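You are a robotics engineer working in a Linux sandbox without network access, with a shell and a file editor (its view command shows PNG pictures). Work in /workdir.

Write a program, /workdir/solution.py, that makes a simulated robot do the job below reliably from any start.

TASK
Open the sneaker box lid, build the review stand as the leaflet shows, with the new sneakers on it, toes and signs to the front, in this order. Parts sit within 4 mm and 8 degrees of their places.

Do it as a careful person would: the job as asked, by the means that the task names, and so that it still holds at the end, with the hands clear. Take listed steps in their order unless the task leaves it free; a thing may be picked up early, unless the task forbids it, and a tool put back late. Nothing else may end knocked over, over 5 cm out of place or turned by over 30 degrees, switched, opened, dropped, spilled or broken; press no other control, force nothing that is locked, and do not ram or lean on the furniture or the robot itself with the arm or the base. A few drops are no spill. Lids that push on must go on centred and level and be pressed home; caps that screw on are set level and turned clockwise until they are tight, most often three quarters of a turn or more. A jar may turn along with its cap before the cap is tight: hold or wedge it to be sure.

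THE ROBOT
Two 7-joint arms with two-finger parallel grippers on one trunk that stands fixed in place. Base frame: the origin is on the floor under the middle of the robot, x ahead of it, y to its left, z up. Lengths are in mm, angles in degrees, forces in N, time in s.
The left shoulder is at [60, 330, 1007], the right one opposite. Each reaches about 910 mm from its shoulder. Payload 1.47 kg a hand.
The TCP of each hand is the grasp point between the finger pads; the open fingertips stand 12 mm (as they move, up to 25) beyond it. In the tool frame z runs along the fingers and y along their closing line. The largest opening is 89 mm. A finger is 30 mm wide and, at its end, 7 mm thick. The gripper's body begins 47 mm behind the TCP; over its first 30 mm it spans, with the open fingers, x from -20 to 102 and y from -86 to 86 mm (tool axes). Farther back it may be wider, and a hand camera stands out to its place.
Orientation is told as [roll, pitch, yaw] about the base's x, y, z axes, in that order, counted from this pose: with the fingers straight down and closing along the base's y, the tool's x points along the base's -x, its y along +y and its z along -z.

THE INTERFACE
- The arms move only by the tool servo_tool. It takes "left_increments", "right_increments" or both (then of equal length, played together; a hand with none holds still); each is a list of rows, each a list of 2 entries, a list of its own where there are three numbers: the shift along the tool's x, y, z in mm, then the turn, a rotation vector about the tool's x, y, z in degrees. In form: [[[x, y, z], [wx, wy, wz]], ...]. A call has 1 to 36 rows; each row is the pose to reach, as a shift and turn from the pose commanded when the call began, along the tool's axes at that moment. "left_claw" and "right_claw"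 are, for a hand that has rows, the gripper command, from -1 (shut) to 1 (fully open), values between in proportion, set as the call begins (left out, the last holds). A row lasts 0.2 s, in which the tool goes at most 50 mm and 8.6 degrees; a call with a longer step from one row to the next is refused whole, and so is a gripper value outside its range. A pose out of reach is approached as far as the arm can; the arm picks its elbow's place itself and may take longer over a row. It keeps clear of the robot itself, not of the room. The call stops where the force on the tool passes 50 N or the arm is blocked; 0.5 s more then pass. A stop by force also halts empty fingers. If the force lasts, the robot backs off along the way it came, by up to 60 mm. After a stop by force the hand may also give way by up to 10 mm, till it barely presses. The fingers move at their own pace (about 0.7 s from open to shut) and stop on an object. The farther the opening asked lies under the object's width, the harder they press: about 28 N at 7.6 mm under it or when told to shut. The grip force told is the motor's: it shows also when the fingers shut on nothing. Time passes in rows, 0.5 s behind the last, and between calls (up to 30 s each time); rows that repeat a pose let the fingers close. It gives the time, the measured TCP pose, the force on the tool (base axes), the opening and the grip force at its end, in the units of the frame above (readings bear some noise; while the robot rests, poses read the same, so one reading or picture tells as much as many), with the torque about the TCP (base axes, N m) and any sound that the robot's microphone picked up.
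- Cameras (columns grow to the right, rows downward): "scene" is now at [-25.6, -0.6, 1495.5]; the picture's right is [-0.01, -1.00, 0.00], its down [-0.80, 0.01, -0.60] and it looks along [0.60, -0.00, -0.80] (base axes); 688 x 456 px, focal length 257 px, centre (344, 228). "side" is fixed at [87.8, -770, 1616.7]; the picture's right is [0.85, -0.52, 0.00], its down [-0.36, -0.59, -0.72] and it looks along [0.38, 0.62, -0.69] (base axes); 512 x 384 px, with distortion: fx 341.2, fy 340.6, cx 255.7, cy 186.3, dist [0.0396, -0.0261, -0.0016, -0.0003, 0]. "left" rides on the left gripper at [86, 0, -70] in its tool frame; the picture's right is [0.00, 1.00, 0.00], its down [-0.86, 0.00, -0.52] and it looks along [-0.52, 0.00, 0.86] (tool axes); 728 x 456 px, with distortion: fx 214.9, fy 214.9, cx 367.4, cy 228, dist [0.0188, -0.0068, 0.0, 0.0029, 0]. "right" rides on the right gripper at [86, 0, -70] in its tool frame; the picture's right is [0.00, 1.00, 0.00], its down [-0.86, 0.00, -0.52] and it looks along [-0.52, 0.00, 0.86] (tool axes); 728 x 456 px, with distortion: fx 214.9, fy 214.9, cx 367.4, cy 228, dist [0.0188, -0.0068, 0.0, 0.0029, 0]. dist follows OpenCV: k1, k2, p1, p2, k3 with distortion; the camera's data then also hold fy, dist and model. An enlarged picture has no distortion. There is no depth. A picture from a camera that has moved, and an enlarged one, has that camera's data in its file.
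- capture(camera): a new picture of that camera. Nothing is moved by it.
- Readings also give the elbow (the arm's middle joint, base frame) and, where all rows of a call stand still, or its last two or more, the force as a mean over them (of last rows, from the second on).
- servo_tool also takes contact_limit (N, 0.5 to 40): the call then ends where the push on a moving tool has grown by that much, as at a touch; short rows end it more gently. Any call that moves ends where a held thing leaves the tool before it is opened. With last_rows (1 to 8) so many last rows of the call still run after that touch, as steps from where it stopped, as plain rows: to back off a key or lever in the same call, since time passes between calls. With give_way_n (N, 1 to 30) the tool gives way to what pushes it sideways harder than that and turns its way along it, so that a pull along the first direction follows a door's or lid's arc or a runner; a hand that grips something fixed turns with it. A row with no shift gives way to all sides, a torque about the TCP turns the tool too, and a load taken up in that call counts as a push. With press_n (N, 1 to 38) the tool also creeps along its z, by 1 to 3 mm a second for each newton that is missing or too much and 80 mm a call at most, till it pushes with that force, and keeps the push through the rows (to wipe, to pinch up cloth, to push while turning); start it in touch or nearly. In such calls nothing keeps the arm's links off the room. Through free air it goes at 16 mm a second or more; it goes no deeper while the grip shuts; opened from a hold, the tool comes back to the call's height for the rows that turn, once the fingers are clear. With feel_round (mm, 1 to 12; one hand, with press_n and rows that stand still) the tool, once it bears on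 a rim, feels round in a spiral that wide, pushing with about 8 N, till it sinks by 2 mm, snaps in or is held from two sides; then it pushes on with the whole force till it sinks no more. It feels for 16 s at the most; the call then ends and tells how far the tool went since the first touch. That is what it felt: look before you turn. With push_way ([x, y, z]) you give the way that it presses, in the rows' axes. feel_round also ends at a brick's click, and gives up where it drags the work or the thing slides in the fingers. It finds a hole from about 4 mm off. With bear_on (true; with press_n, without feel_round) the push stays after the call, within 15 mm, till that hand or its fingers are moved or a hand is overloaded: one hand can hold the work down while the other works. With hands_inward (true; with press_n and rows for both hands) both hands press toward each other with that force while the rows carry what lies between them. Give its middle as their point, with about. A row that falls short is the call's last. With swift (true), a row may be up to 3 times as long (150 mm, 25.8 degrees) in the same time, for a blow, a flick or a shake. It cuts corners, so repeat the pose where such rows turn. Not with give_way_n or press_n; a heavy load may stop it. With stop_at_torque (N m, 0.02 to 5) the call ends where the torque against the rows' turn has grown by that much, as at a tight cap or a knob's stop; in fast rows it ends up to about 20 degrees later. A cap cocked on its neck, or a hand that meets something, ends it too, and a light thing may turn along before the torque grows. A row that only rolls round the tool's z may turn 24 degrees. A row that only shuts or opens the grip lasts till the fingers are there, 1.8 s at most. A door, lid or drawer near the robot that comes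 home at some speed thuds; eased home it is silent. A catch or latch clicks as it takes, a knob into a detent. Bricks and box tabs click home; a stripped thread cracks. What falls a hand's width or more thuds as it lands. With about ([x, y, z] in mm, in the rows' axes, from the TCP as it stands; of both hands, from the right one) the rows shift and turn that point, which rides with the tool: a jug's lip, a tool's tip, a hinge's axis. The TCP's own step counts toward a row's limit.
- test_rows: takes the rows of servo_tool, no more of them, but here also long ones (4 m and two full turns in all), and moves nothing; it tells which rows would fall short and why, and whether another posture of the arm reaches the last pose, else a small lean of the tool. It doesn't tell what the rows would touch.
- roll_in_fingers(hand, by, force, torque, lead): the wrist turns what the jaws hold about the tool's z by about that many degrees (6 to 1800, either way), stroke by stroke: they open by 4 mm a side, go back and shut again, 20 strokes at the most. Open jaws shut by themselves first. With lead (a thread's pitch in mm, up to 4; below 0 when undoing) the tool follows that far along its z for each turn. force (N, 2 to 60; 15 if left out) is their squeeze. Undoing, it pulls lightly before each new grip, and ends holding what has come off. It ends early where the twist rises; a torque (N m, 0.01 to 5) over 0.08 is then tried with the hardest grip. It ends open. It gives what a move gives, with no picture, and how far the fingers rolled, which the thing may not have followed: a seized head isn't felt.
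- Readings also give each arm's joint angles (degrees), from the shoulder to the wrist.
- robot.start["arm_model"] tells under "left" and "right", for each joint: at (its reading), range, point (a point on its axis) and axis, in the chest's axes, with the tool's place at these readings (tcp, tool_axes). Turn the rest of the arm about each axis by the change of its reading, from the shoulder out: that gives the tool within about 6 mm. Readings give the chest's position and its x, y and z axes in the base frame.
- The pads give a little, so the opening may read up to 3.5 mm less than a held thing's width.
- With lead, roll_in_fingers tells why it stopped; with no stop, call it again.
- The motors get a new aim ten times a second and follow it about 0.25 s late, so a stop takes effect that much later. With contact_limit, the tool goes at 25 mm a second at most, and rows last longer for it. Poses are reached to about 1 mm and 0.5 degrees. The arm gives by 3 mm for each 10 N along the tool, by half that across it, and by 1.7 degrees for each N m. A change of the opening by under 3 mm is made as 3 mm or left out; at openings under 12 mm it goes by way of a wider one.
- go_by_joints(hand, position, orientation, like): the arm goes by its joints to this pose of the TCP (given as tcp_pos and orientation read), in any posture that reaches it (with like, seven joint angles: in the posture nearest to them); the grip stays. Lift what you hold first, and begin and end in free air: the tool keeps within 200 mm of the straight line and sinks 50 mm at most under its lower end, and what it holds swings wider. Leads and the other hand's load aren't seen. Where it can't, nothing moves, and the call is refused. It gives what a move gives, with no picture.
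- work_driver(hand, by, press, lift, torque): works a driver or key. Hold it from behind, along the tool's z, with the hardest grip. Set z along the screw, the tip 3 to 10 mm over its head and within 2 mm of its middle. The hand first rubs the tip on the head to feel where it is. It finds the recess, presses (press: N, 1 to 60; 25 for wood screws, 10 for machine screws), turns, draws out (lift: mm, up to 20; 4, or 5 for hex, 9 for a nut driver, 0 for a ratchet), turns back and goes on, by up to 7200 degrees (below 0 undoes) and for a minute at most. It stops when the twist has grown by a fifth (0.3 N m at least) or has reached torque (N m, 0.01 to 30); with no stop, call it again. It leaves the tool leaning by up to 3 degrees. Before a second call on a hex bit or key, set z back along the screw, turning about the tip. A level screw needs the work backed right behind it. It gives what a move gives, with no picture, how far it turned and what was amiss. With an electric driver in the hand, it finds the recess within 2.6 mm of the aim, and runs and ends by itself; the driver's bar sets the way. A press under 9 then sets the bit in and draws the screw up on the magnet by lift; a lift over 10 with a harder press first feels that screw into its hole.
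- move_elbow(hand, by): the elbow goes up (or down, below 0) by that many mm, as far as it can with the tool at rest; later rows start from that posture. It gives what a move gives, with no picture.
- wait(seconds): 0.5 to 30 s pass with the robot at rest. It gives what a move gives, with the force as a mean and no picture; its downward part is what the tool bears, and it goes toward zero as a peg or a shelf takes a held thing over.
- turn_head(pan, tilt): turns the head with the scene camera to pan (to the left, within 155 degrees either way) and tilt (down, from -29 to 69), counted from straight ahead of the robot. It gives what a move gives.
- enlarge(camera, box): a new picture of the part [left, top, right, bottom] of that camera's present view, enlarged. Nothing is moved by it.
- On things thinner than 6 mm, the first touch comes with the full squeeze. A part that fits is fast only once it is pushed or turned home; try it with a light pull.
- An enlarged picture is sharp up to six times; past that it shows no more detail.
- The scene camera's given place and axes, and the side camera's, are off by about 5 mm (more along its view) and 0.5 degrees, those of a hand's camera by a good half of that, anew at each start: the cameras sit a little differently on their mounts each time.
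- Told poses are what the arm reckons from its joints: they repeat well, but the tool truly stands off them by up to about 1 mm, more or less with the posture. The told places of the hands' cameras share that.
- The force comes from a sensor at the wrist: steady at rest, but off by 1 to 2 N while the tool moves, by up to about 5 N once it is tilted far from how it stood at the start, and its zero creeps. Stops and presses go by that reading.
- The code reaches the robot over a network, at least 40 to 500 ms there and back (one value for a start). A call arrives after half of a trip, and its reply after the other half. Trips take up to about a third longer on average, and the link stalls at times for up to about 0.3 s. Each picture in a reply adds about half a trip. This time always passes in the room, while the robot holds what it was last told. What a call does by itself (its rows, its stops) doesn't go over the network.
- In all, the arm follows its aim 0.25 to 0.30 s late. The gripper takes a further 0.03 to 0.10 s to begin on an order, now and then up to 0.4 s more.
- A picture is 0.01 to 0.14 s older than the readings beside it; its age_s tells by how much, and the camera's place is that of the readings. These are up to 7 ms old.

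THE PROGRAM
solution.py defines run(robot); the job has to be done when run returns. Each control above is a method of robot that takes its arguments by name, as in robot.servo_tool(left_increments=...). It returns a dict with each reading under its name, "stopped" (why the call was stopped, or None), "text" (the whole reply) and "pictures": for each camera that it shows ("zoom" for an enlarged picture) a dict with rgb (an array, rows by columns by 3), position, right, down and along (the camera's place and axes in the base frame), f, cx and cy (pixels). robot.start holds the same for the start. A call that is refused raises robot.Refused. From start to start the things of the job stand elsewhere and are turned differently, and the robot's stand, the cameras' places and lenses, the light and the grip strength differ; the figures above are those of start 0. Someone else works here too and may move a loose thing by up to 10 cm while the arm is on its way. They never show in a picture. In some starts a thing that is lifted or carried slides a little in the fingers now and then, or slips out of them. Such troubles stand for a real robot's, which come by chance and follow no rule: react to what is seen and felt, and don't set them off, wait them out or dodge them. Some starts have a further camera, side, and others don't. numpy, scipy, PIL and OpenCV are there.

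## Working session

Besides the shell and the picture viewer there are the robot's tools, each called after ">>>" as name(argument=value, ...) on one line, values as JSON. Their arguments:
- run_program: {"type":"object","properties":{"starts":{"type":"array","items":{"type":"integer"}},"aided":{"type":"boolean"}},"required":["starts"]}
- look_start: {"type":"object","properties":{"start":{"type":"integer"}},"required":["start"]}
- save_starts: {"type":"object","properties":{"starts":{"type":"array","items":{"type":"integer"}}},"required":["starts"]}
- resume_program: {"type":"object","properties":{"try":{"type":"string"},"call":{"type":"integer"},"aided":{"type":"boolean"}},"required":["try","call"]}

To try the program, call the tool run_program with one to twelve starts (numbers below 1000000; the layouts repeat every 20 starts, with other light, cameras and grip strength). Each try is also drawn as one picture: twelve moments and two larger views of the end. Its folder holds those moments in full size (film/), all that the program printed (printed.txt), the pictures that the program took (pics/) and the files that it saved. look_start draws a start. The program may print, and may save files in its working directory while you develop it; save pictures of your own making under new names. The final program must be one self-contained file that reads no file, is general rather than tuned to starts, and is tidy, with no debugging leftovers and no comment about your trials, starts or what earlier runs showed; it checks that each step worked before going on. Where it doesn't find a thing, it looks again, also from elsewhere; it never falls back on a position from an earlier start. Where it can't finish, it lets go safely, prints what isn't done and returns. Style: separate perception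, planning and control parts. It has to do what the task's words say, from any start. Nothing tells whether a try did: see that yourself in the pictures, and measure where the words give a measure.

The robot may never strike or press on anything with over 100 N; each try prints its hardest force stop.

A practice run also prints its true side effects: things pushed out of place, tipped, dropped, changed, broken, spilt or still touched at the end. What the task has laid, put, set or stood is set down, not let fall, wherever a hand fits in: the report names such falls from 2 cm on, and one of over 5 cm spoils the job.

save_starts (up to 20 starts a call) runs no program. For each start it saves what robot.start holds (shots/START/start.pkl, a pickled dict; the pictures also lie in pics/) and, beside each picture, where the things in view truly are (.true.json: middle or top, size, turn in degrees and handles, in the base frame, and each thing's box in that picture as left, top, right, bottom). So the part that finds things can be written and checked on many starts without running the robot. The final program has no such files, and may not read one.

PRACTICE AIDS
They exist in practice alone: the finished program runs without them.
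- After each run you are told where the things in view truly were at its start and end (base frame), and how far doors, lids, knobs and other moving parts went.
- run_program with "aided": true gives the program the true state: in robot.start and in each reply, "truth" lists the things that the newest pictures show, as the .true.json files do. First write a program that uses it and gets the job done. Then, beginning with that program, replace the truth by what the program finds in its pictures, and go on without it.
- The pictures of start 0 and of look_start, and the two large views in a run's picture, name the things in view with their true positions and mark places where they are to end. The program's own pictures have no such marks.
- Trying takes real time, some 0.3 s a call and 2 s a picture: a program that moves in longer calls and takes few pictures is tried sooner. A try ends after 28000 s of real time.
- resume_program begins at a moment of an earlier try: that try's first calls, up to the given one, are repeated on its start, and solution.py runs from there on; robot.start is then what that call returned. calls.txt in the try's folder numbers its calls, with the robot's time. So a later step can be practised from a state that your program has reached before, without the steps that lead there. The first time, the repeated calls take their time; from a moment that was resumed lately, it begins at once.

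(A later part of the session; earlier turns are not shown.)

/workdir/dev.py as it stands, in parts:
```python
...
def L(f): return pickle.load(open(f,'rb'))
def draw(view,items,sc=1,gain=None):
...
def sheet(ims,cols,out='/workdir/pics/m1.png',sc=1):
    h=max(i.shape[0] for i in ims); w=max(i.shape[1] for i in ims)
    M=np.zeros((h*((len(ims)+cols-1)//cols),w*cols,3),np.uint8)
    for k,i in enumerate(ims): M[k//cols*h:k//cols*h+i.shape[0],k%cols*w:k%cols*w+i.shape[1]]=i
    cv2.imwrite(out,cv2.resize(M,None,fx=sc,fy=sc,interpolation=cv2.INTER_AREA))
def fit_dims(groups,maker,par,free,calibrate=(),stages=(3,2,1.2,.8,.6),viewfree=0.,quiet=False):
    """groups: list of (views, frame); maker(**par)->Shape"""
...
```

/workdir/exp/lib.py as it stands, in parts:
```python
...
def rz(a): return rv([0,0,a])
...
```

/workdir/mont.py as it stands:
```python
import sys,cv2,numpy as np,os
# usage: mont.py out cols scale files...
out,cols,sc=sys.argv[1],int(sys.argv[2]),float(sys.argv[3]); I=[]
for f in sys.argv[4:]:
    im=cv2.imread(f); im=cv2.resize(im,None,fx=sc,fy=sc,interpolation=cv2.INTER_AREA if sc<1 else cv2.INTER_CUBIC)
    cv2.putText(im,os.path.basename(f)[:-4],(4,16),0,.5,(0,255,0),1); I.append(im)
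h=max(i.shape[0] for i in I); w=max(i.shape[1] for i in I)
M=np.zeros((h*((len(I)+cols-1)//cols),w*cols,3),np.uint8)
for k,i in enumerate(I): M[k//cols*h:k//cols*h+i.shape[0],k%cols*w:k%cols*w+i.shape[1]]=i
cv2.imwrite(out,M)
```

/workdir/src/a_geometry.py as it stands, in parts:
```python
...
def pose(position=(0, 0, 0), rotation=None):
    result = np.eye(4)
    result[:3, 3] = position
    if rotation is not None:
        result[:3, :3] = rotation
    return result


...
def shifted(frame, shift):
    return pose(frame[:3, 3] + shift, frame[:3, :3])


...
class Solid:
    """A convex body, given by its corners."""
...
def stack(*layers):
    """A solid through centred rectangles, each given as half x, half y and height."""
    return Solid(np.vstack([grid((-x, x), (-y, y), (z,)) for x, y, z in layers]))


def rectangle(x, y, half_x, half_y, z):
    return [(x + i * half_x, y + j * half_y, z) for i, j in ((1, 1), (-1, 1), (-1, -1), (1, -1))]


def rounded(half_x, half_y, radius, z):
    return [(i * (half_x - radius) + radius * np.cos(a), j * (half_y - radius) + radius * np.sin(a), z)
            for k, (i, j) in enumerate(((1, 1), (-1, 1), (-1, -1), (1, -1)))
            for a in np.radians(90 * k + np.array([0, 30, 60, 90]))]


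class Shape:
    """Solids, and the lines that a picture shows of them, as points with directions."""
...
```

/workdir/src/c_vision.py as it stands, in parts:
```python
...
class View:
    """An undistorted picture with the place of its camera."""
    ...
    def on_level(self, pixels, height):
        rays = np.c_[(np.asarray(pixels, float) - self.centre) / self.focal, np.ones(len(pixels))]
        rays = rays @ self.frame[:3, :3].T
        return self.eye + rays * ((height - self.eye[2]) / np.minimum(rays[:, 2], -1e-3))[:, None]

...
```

View /workdir/pics/m1.png

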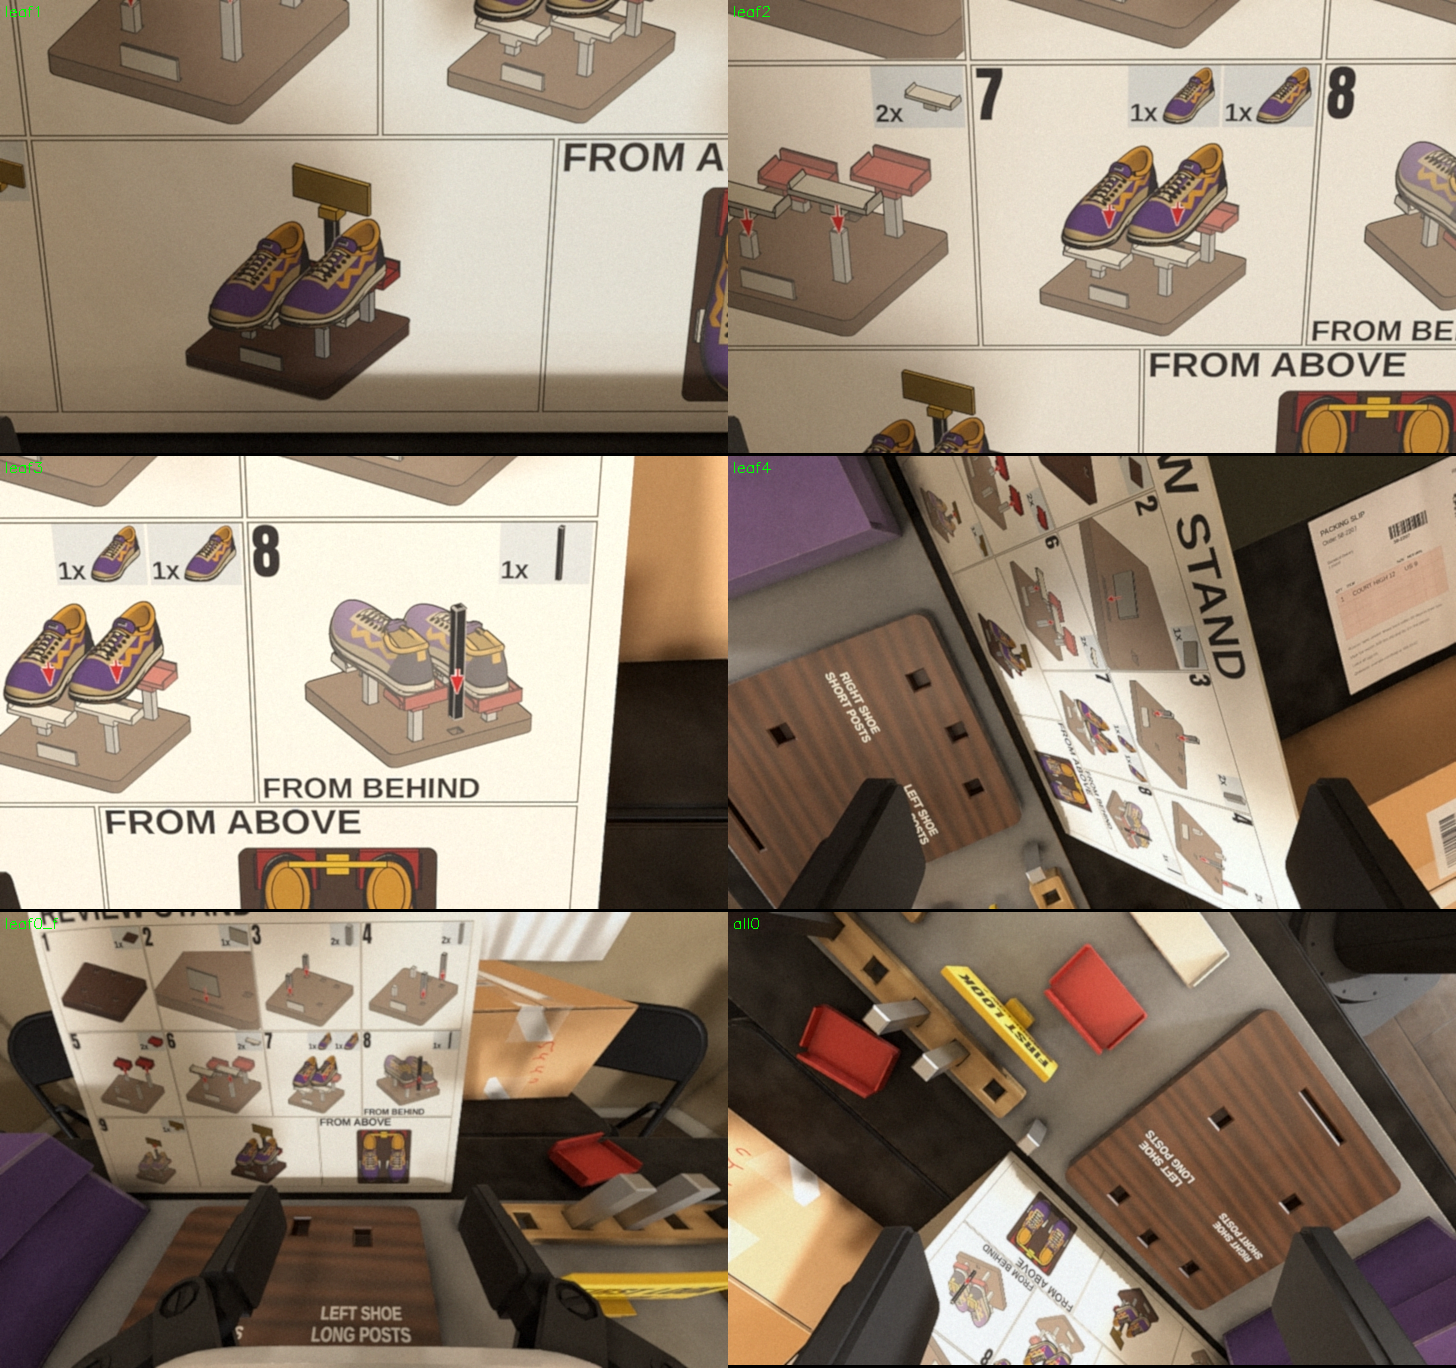

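View /workdir/pics/m2.png

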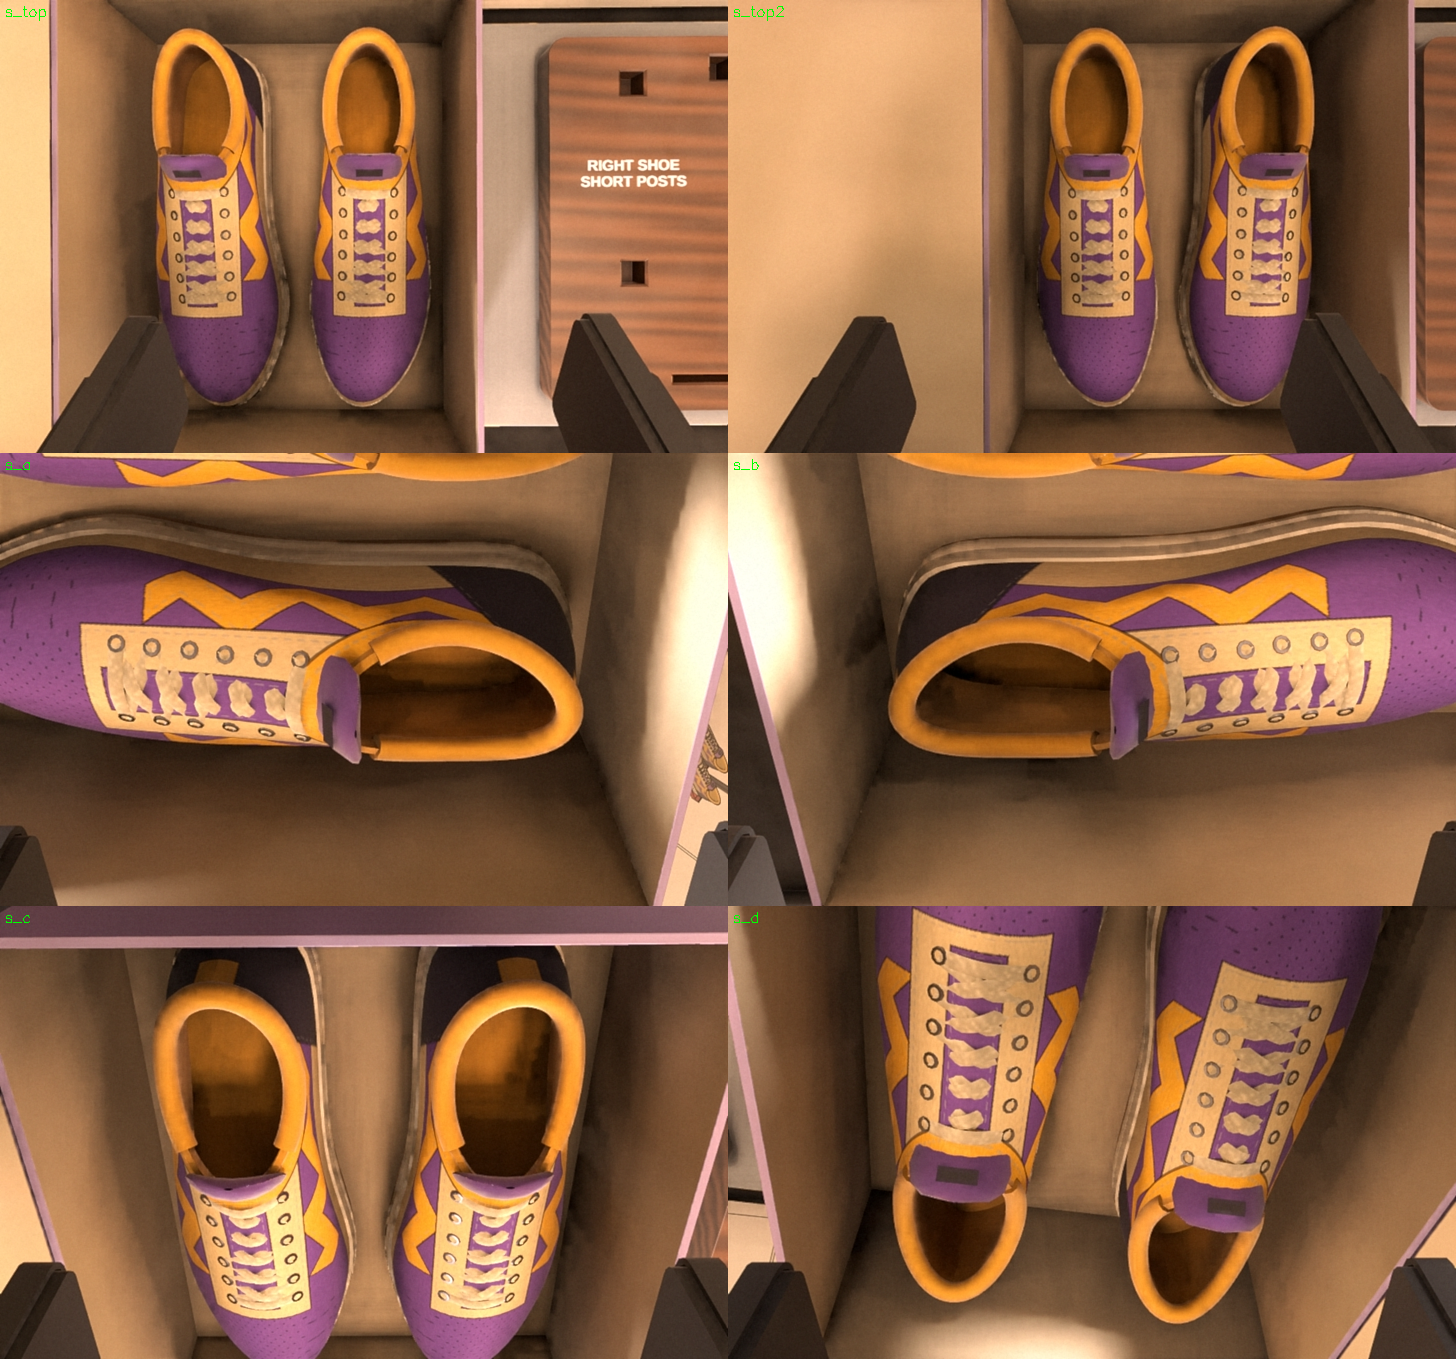

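View /workdir/pics/all0.png

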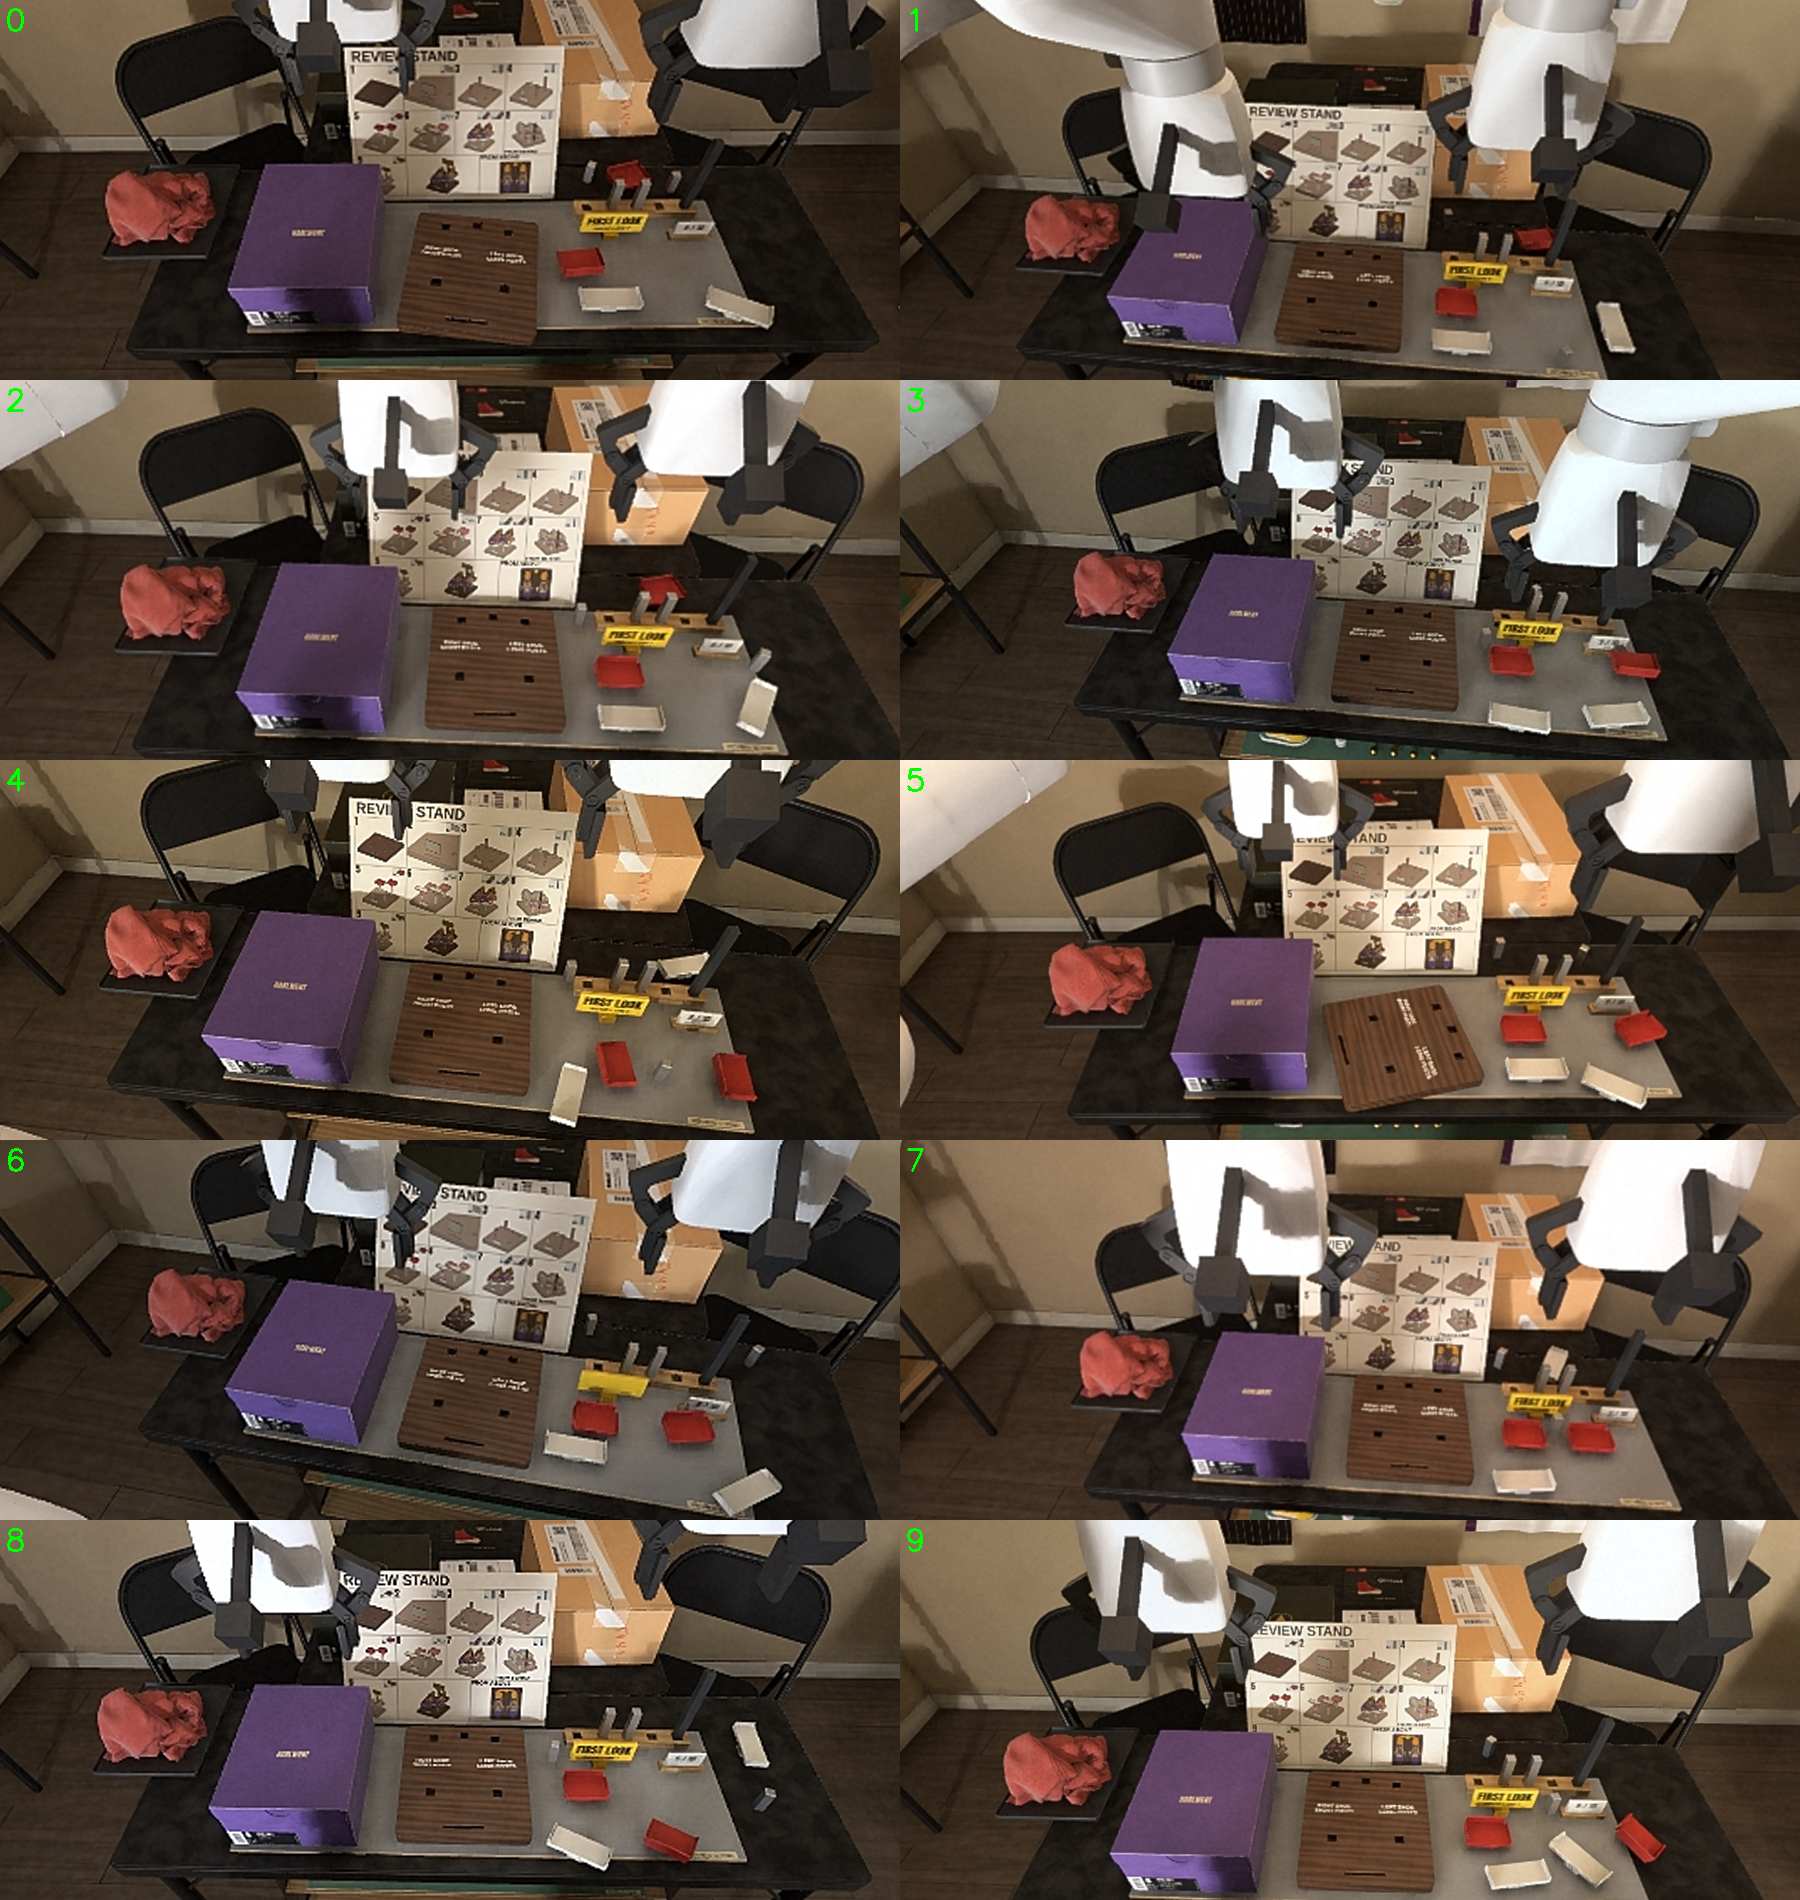

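```bash
cd /workdir && cat meas.py && python3 mont.py pics/m1.png 2 1 runs/004_start2/rack_top.png runs/004_start2/plate_top.png runs/004_start2/plate_b.png runs/008_start2/post1.png runs/004_start2/box_top.png runs/008_start2/all1.png; python3 - <<'E'
import json,glob
for s in range(20):
    th={}
    for f in glob.glob(f'shots/{s}/pics/*.true.json'):
        for t in json.load(open(f))['things']: th[(t['name'],tuple(t['centre']))]=t
    o=[]
    for k in sorted(th):
        t=th[k]
        if t['name'] in('sneaker box lid','stand base','heel rest','toe rest','short stand post'):
            o.append('%s(%d,%d,%s%s)'%({'sneaker box lid':'L','stand base':'B','heel rest':'h','toe rest':'t','short stand post':'p'}[t['name']],*t['centre'][:2],int((t.get('yaw',-90)+270)%360-180),'T%d'%t['tilt'] if t.get('tilt') else ''))
    print(s,*o)
E
```

```text
import pickle,numpy as np,cv2
np.set_printoptions(precision=1,suppress=True)
def L(f): return pickle.load(open(f,'rb'))
def ray(p,u,v):
    x=np.array([(u-p['cx'])/p['f'],(v-p['cy'])/p.get('fy',p['f'])])
    if 'dist' in p: x=cv2.undistortPoints(x.reshape(1,1,2),np.eye(3),np.array(p['dist'])).ravel()
    return p['right']*x[0]+p['down']*x[1]+p['along']
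def onp(p,u,v,val,ax=2):
    d=ray(p,u,v); return p['position']+d*(val-p['position'][ax])/d[ax]
def tri(*obs):
    A=np.zeros((3,3));b=np.zeros(3)
    for p,u,v in obs:
        d=ray(p,u,v);d/=np.linalg.norm(d);M=np.eye(3)-np.outer(d,d);A+=M;b+=M@p['position']
    return np.linalg.solve(A,b)
def ortho(p,z,c,half,res=.25,ax=2):
    g=np.arange(-half,half,res); X,Y=np.meshgrid(c[0]-g,c[1]-g,indexing='ij')
    P=np.stack([X,Y,np.full_like(X,z)],-1)-p['position']
    d=P@p['along']; u=P@p['right']/d*p['f']+p['cx']; v=P@p['down']/d*p['f']+p['cy']
    return cv2.remap(p['rgb'][...,::-1],u.astype('f4'),v.astype('f4'),cv2.INTER_CUBIC)
0 h(520,-251,-174) h(748,-393,17) p(731,-486,-179) p(763,-313,-26) L(545,221,0) B(504,-48,-8) t(421,-512,-26) t(440,-290,0)
1 h(631,-135,0) h(842,-326,-166) p(520,-319,24) p(889,-129,9) L(645,371,0) B(645,90,0) t(540,-140,0) t(604,-435,-90)
2 h(481,-285,0) h(692,-410,14) p(517,-549,65) p(615,-231,-90) L(495,221,0) B(495,-60,0) t(390,-290,0) t(419,-512,59)
3 h(630,-235,0) h(650,-475,176) p(685,-187,-164) p(834,-309,35) L(645,271,0) B(645,-10,0) t(501,-235,173) t(524,-408,10)
4 h(432,-425,90) h(434,-228,99) p(430,-305,170) p(636,-155,96) L(495,321,0) B(495,40,0) t(368,-146,-103) t(684,-387,-162)
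5 h(580,-562,17) h(580,-335,0) p(793,-516,50) p(818,-336,4) L(595,171,0) B(557,-93,-77) t(454,-470,149) t(490,-340,0)
6 h(530,-135,0) h(542,-297,13) p(748,-445,-40) p(777,-121,-74) L(545,371,0) B(545,90,0) t(432,-383,-144) t(464,-103,-2)
7 h(630,-415,0) h(630,-285,0) p(662,-354,-179) p(862,-273,-126) L(645,221,0) B(645,-60,0) t(521,-268,-174) t(849,-390,64)
8 h(419,-365,150) h(530,-235,0) p(510,-560,167) p(612,-186,74) L(545,271,0) B(545,-10,0) t(403,-208,-28) t(646,-583,-94)
9 h(529,-515,134T18) h(530,-235,0) p(602,-373,102) p(762,-278,132) L(545,271,0) B(545,-10,0) t(445,-275,9) t(479,-392,-54)
10 h(630,-315,0) h(630,-185,0) p(760,-433,142) p(833,-188,142) L(645,321,0) B(608,4,-177) t(532,-396,-48) t(552,-220,-17)
11 h(496,-444,79) h(726,-172,-161) p(432,-258,63) p(529,-76,156) L(495,371,0) B(495,90,0) t(358,-268,21) t(462,-140,-92)
12 h(595,-273,2) h(629,-532,161) p(686,-425,-100) p(736,-236,168) L(645,221,0) B(645,-60,0) t(518,-258,175) t(519,-517,-32)
13 h(630,-185,0) h(843,-299,-60) p(770,-449,-76) p(836,-194,65) L(645,321,0) B(645,40,0) t(517,-196,-146) t(621,-423,164)
14 h(616,-309,-5) h(824,-569,6) p(827,-515,105T90) p(828,-385,-170) L(645,171,0) B(645,-110,0) t(540,-340,0) t(626,-574,98)
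15 h(569,-233,0) h(589,-511,171T17) p(760,-457,-21T90) p(805,-270,52) L(582,273,0) B(570,-46,-1) t(479,-238,0) t(488,-407,173)
16 h(470,-458,-79) h(480,-235,0) p(357,-472,141) p(624,-186,71) L(495,271,0) B(491,-41,-179) t(390,-380,0) t(390,-240,0)
17 h(521,-342,65) h(528,-538,79) p(613,-227,-42) p(685,-530,-171) L(545,221,0) B(521,-55,4) t(440,-290,0) t(511,-448,-113)
18 h(560,-311,0) h(560,-181,0) p(752,-253,-179T90) p(781,-233,83) L(575,325,0) B(574,44,0) t(450,-183,64) t(478,-357,155)
19 h(636,-144,-174) h(719,-543,-83) p(531,-309,47) p(834,-237,-166) L(645,321,0) B(645,40,0) t(540,-190,0) t(555,-436,49)
```

View /workdir/pics/m1.png

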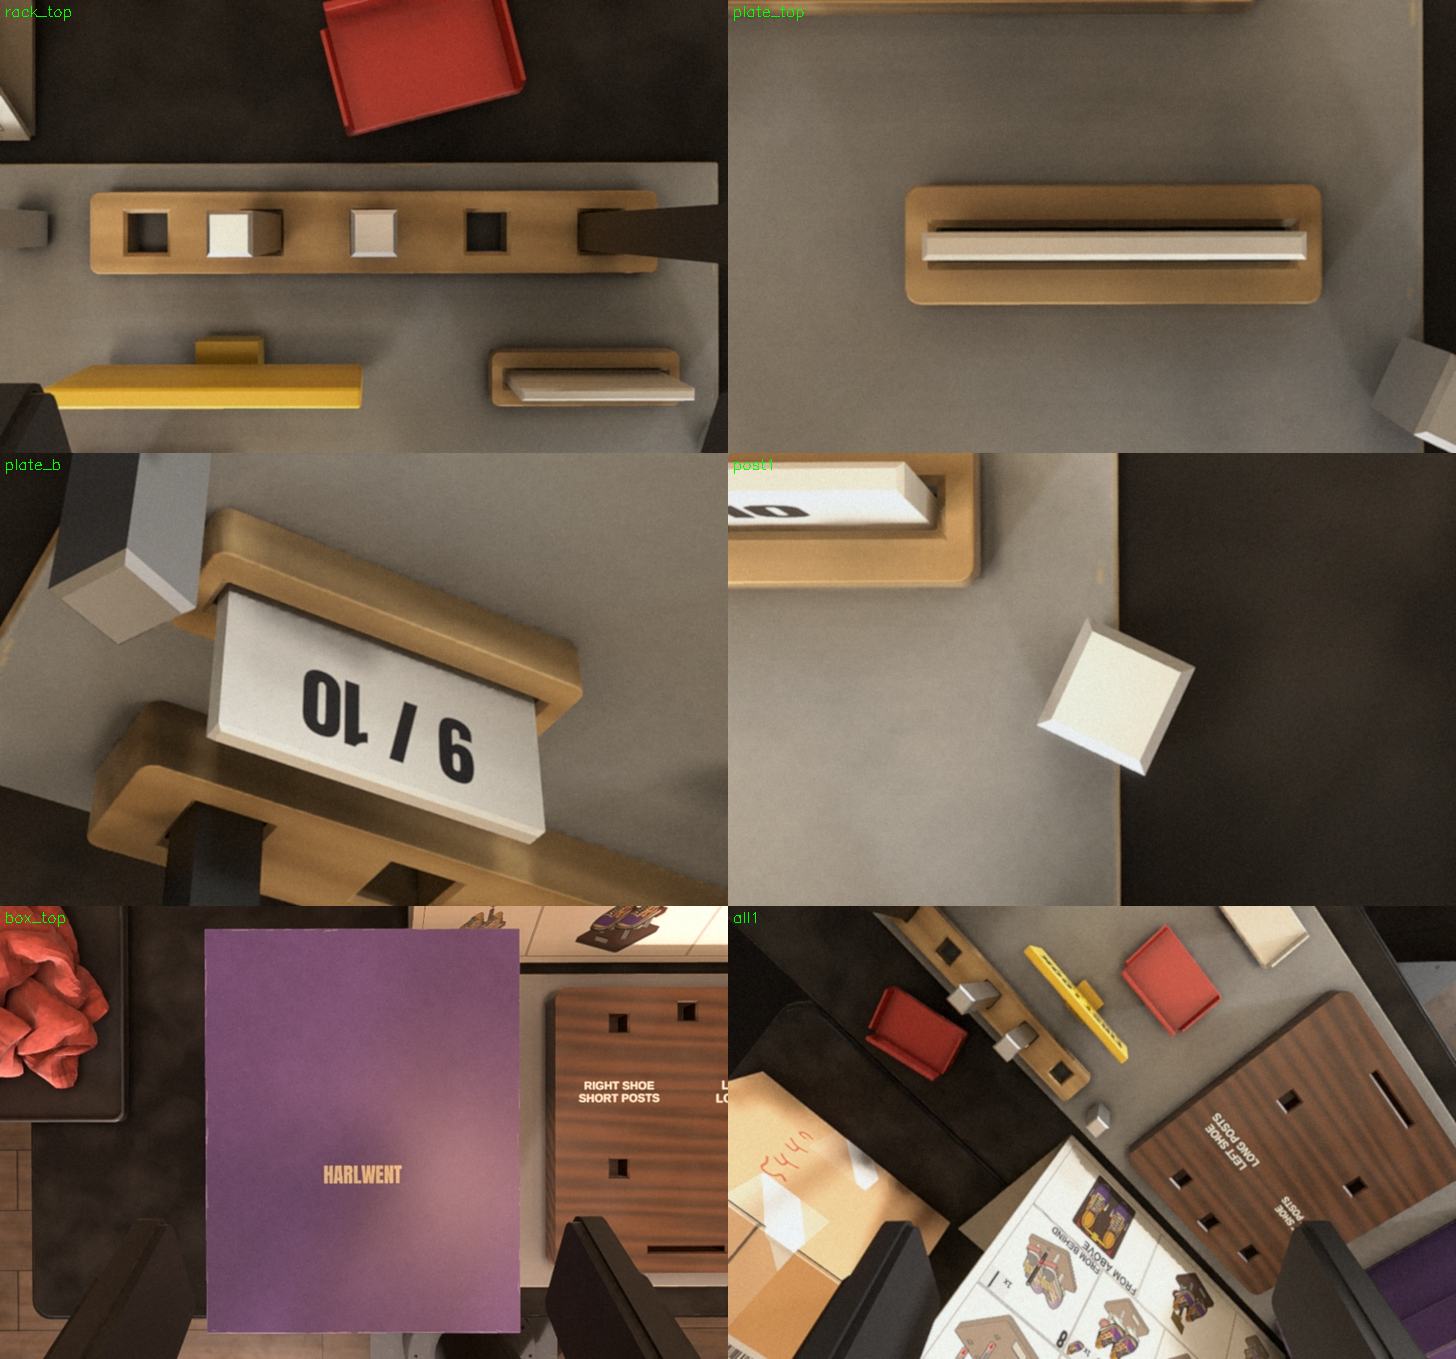

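```bash
cd /workdir && cat > t2.py <<'E'
from dev import *
import inspect
def dflt(f): return {k:v.default for k,v in inspect.signature(f).parameters.items()}
D='runs/008_start2/';E='runs/004_start2/'
M=L('pics/M2.pkl')
def G(*n,D=E,c='right'): return [View(L(D+k+'.pkl'),c,M) for k in n]
def rack(x=18,y=125,z=18,c=9.7): 
    return Shape([Solid(rounded(x,y,4,0)+rounded(x,y,4,z))],3,[rounded(x,y,4,z),rounded(x,y,4,0)]+[rectangle(0,k,c,c,z) for k in(-100,-50,0,50,100)])
def holder(x=12,y=42,z=14): return Shape([Solid(rounded(x,y,3,0)+rounded(x,y,3,z))],2,[rounded(x,y,3,z),rounded(x,y,3,0)])
def plate(x=2.5,y=35,z=44,c=1.2,d=1.5): return Shape([stack((x-c,y-c,0),(x,y,d),(x,y,z-d),(x-c,y-c,z))],2)
def post(x=8,z=50,c=1.5,d=2): return Shape([stack((x-c,x-c,0),(x,x,d),(x,x,z-d),(x-c,x-c,z))],1.5)
ims=[]
for f,views,F in((rack,G('rack_top','plate_b','sign_b','sign_a')+G('all0','all1',D=D),pose((613,-390,716))),(holder,G('rack_top','plate_top','plate_b'),pose((547,-485,716))),(plate,G('rack_top','plate_top','plate_b'),pose((547,-485,716))),(post,G('plate_b','plate_top')+G('post1',D=D),pose((517,-549,716),rz(65)))):
    P=dflt(f); P=fit_dims([(views,F)],f,P,[k for k in P if not(f in(plate,post) and k=='z')],viewfree=.7,stages=(3,2,1.5,1,.7,.5) if f in(rack,holder) else (1,.7,.5,.3)); print(np.array([v.off for v in views]).T)
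    ims+=[draw(v,[(f(**P),shifted(F,v.off))]) for v in (views[1],views[-1])]
sheet(ims,2,sc=.8)
v=G('rack_top')[0]; print('mat rear right',v.on_level([[718,163],[100,163]],716)-[495,221,0])
v=G('all1',D=D)[0]; print('leaflet foot',v.on_level([[1072-728,1135-906],[958-728,1228-906],[1270-728,1358-906]],710)-[495,221,0],'carton',v.on_level([[762-728,1073-906],[950-728,1222-906]],710)-[495,221,0])
E
python3 t2.py; python3 - <<'E'
import sys; sys.path.insert(0,'/workdir')
from meas import *
s=L('/workdir/shots/2/start.pkl')['pictures']['scene']
c=cv2.resize(s['rgb'][120:330,130:600,::-1],None,fx=3,fy=3,interpolation=cv2.INTER_CUBIC); cv2.imwrite('/workdir/pics/m2.png',cv2.convertScaleAbs(c,alpha=1.6))
E
```

```text
{'x': 18.12, 'y': 124.77, 'z': 17.0, 'c': 9.22} [0.68 0.58 0.36 0.54 0.6  0.6 ]
[[ 0.18  1.15  1.11 -0.15  1.3   0.9 ]
 [ 0.76  0.23  0.4  -0.43 -0.32 -0.17]
 [ 0.82  0.72  2.02 -0.31  1.28  0.91]]
{'x': 12.01, 'y': 42.03, 'z': 12.06} [0.84 0.98 0.62]
[[ 0.05  0.02  0.41]
 [ 0.26 -0.06  0.48]
 [ 0.01  0.12  0.3 ]]
{'x': 2.72, 'y': 35.17, 'c': 1.24, 'd': 1.05} [0.59 0.96 0.8 ]
[[ 0.29  0.02  1.34]
 [ 0.02 -0.11  1.03]
 [-0.12 -0.03 -0.03]]
{'x': 8.07, 'c': 1.56, 'd': 1.51} [0.91 0.86 0.92]
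[[ 0.53 -0.06 -0.32]
 [ 0.59 -0.24  0.27]
 [ 0.44  0.18  0.22]]
mat rear right [[ 149.77 -770.99  716.  ]
 [ 150.56 -483.43  716.  ]]
leaflet foot [[ 164.1  -449.73  710.  ]
 [ 358.01 -451.68  710.  ]
 [ 181.86  -33.63  710.  ]] carton [[ 374.76 -727.43  710.  ]
 [ 359.14 -464.02  710.  ]]
```

View /workdir/pics/m2.png

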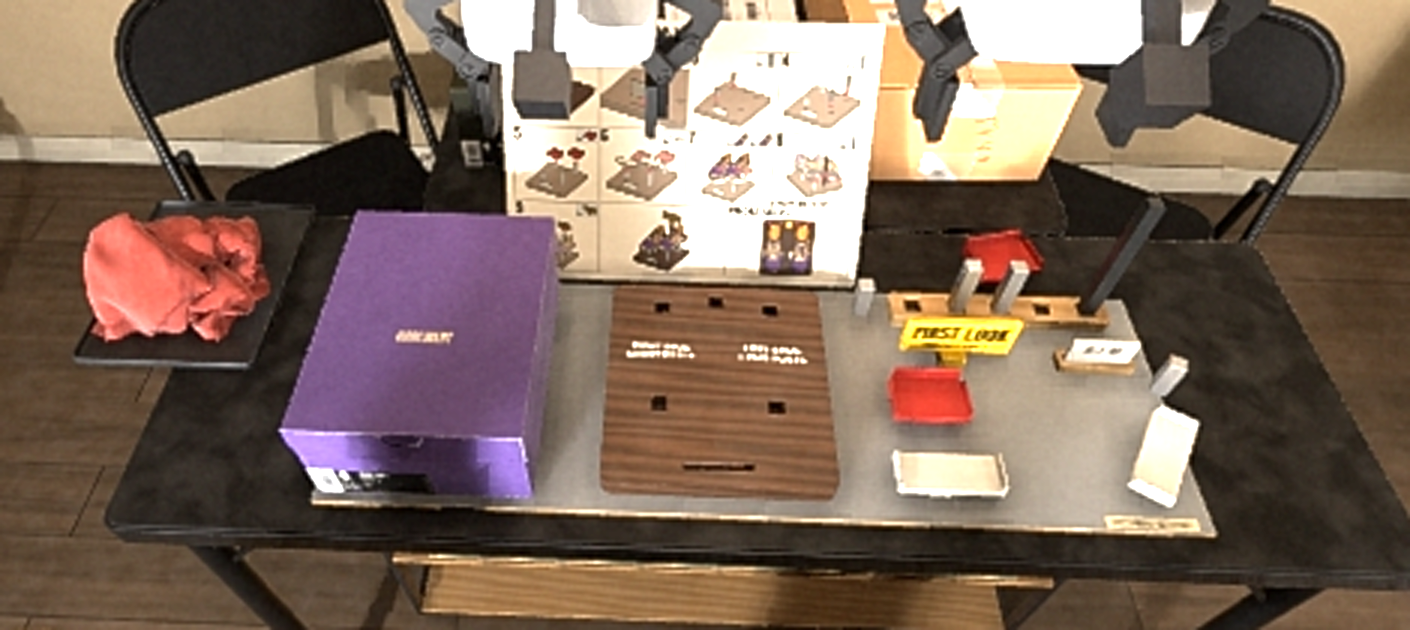

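```bash
cd /workdir && cat > t3.py <<'E'
from dev import *
im=L('runs/008_start2/leaf0.pkl')['rgb'][...,::-1]
g=cv2.cvtColor(im,cv2.COLOR_BGR2GRAY).astype('f4')
def line(pts_fn,rng):
    P=[]
    for t in rng:
        p,d=pts_fn(t); s=np.arange(-7,7.01,.25); q=(p+s[:,None]*d).astype('f4')
        pr=cv2.remap(np.log(g),q[None,:,0],q[None,:,1],cv2.INTER_CUBIC)[0]; pr=np.exp(pr); k=np.argmax(np.abs(np.gradient(pr))); P.append(q[k])
    P=np.array(P); v=cv2.fitLine(P,cv2.DIST_HUBER,0,.01,.01).ravel(); return np.cross([v[2],v[3],1],[v[2]+v[0],v[3]+v[1],1])
top=line(lambda t:(np.array([t,187.5]),np.array([0,1])),range(340,530,5)); bot=line(lambda t:(np.array([t,401.]),np.array([0,1])),range(345,520,5))
le=line(lambda t:(np.array([326+(t-195)*.02,t]),np.array([1,0])),range(205,365,5)); ri=line(lambda t:(np.array([543-(t-195)*.05,t]),np.array([1,0])),range(205,365,5))
C=[np.cross(a,b) for a,b in((top,le),(top,ri),(bot,ri),(bot,le))]; C=np.array([c[:2]/c[2] for c in C],'f4'); print(C)
k=4
H=cv2.getPerspectiveTransform(C,np.array([[10,10],[250,10],[250,270],[10,270]],'f4')*k)
o=cv2.convertScaleAbs(cv2.warpPerspective(im,H,(260*k,280*k),flags=cv2.INTER_CUBIC),alpha=1.8)
for x in range(-130,131,10): cv2.line(o,(0,(140-x)*k),(25,(140-x)*k),(255,0,0),1); cv2.putText(o,str(x),(0,(140-x)*k-2),0,.35,(255,0,0))
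cv2.imwrite('pics/m1.png',o)
s=L('shots/2/start.pkl')['pictures']['scene']; v=View(s,'scene',{})
print(v.on_level(np.array([[700,548],[110,520],[1400,568],[1258,250]])/3+[130,120],710)-[495,221,0])
print(v.on_level(np.array([[78,355],[245,362],[312,208]])/3+[130,120],725)-[495,221,0])
E
python3 t3.py
```

```text
[[324.46 187.  ]
 [543.21 187.  ]
 [531.61 401.  ]
 [328.53 401.  ]]
[[-182.01 -264.06  710.  ]
 [-171.81  322.98  710.  ]
 [-180.31 -935.61  710.  ]
 [ 236.39 -971.08  710.  ]]
[[ 16.5  431.54 725.  ]
 [ 13.09 241.36 725.  ]
 [256.94 232.87 725.  ]]/workdir/t3.py:8: RuntimeWarning: divide by zero encountered in log
  pr=cv2.remap(np.log(g),q[None,:,0],q[None,:,1],cv2.INTER_CUBIC)[0]; pr=np.exp(pr); k=np.argmax(np.abs(np.gradient(pr))); P.append(q[k])
```

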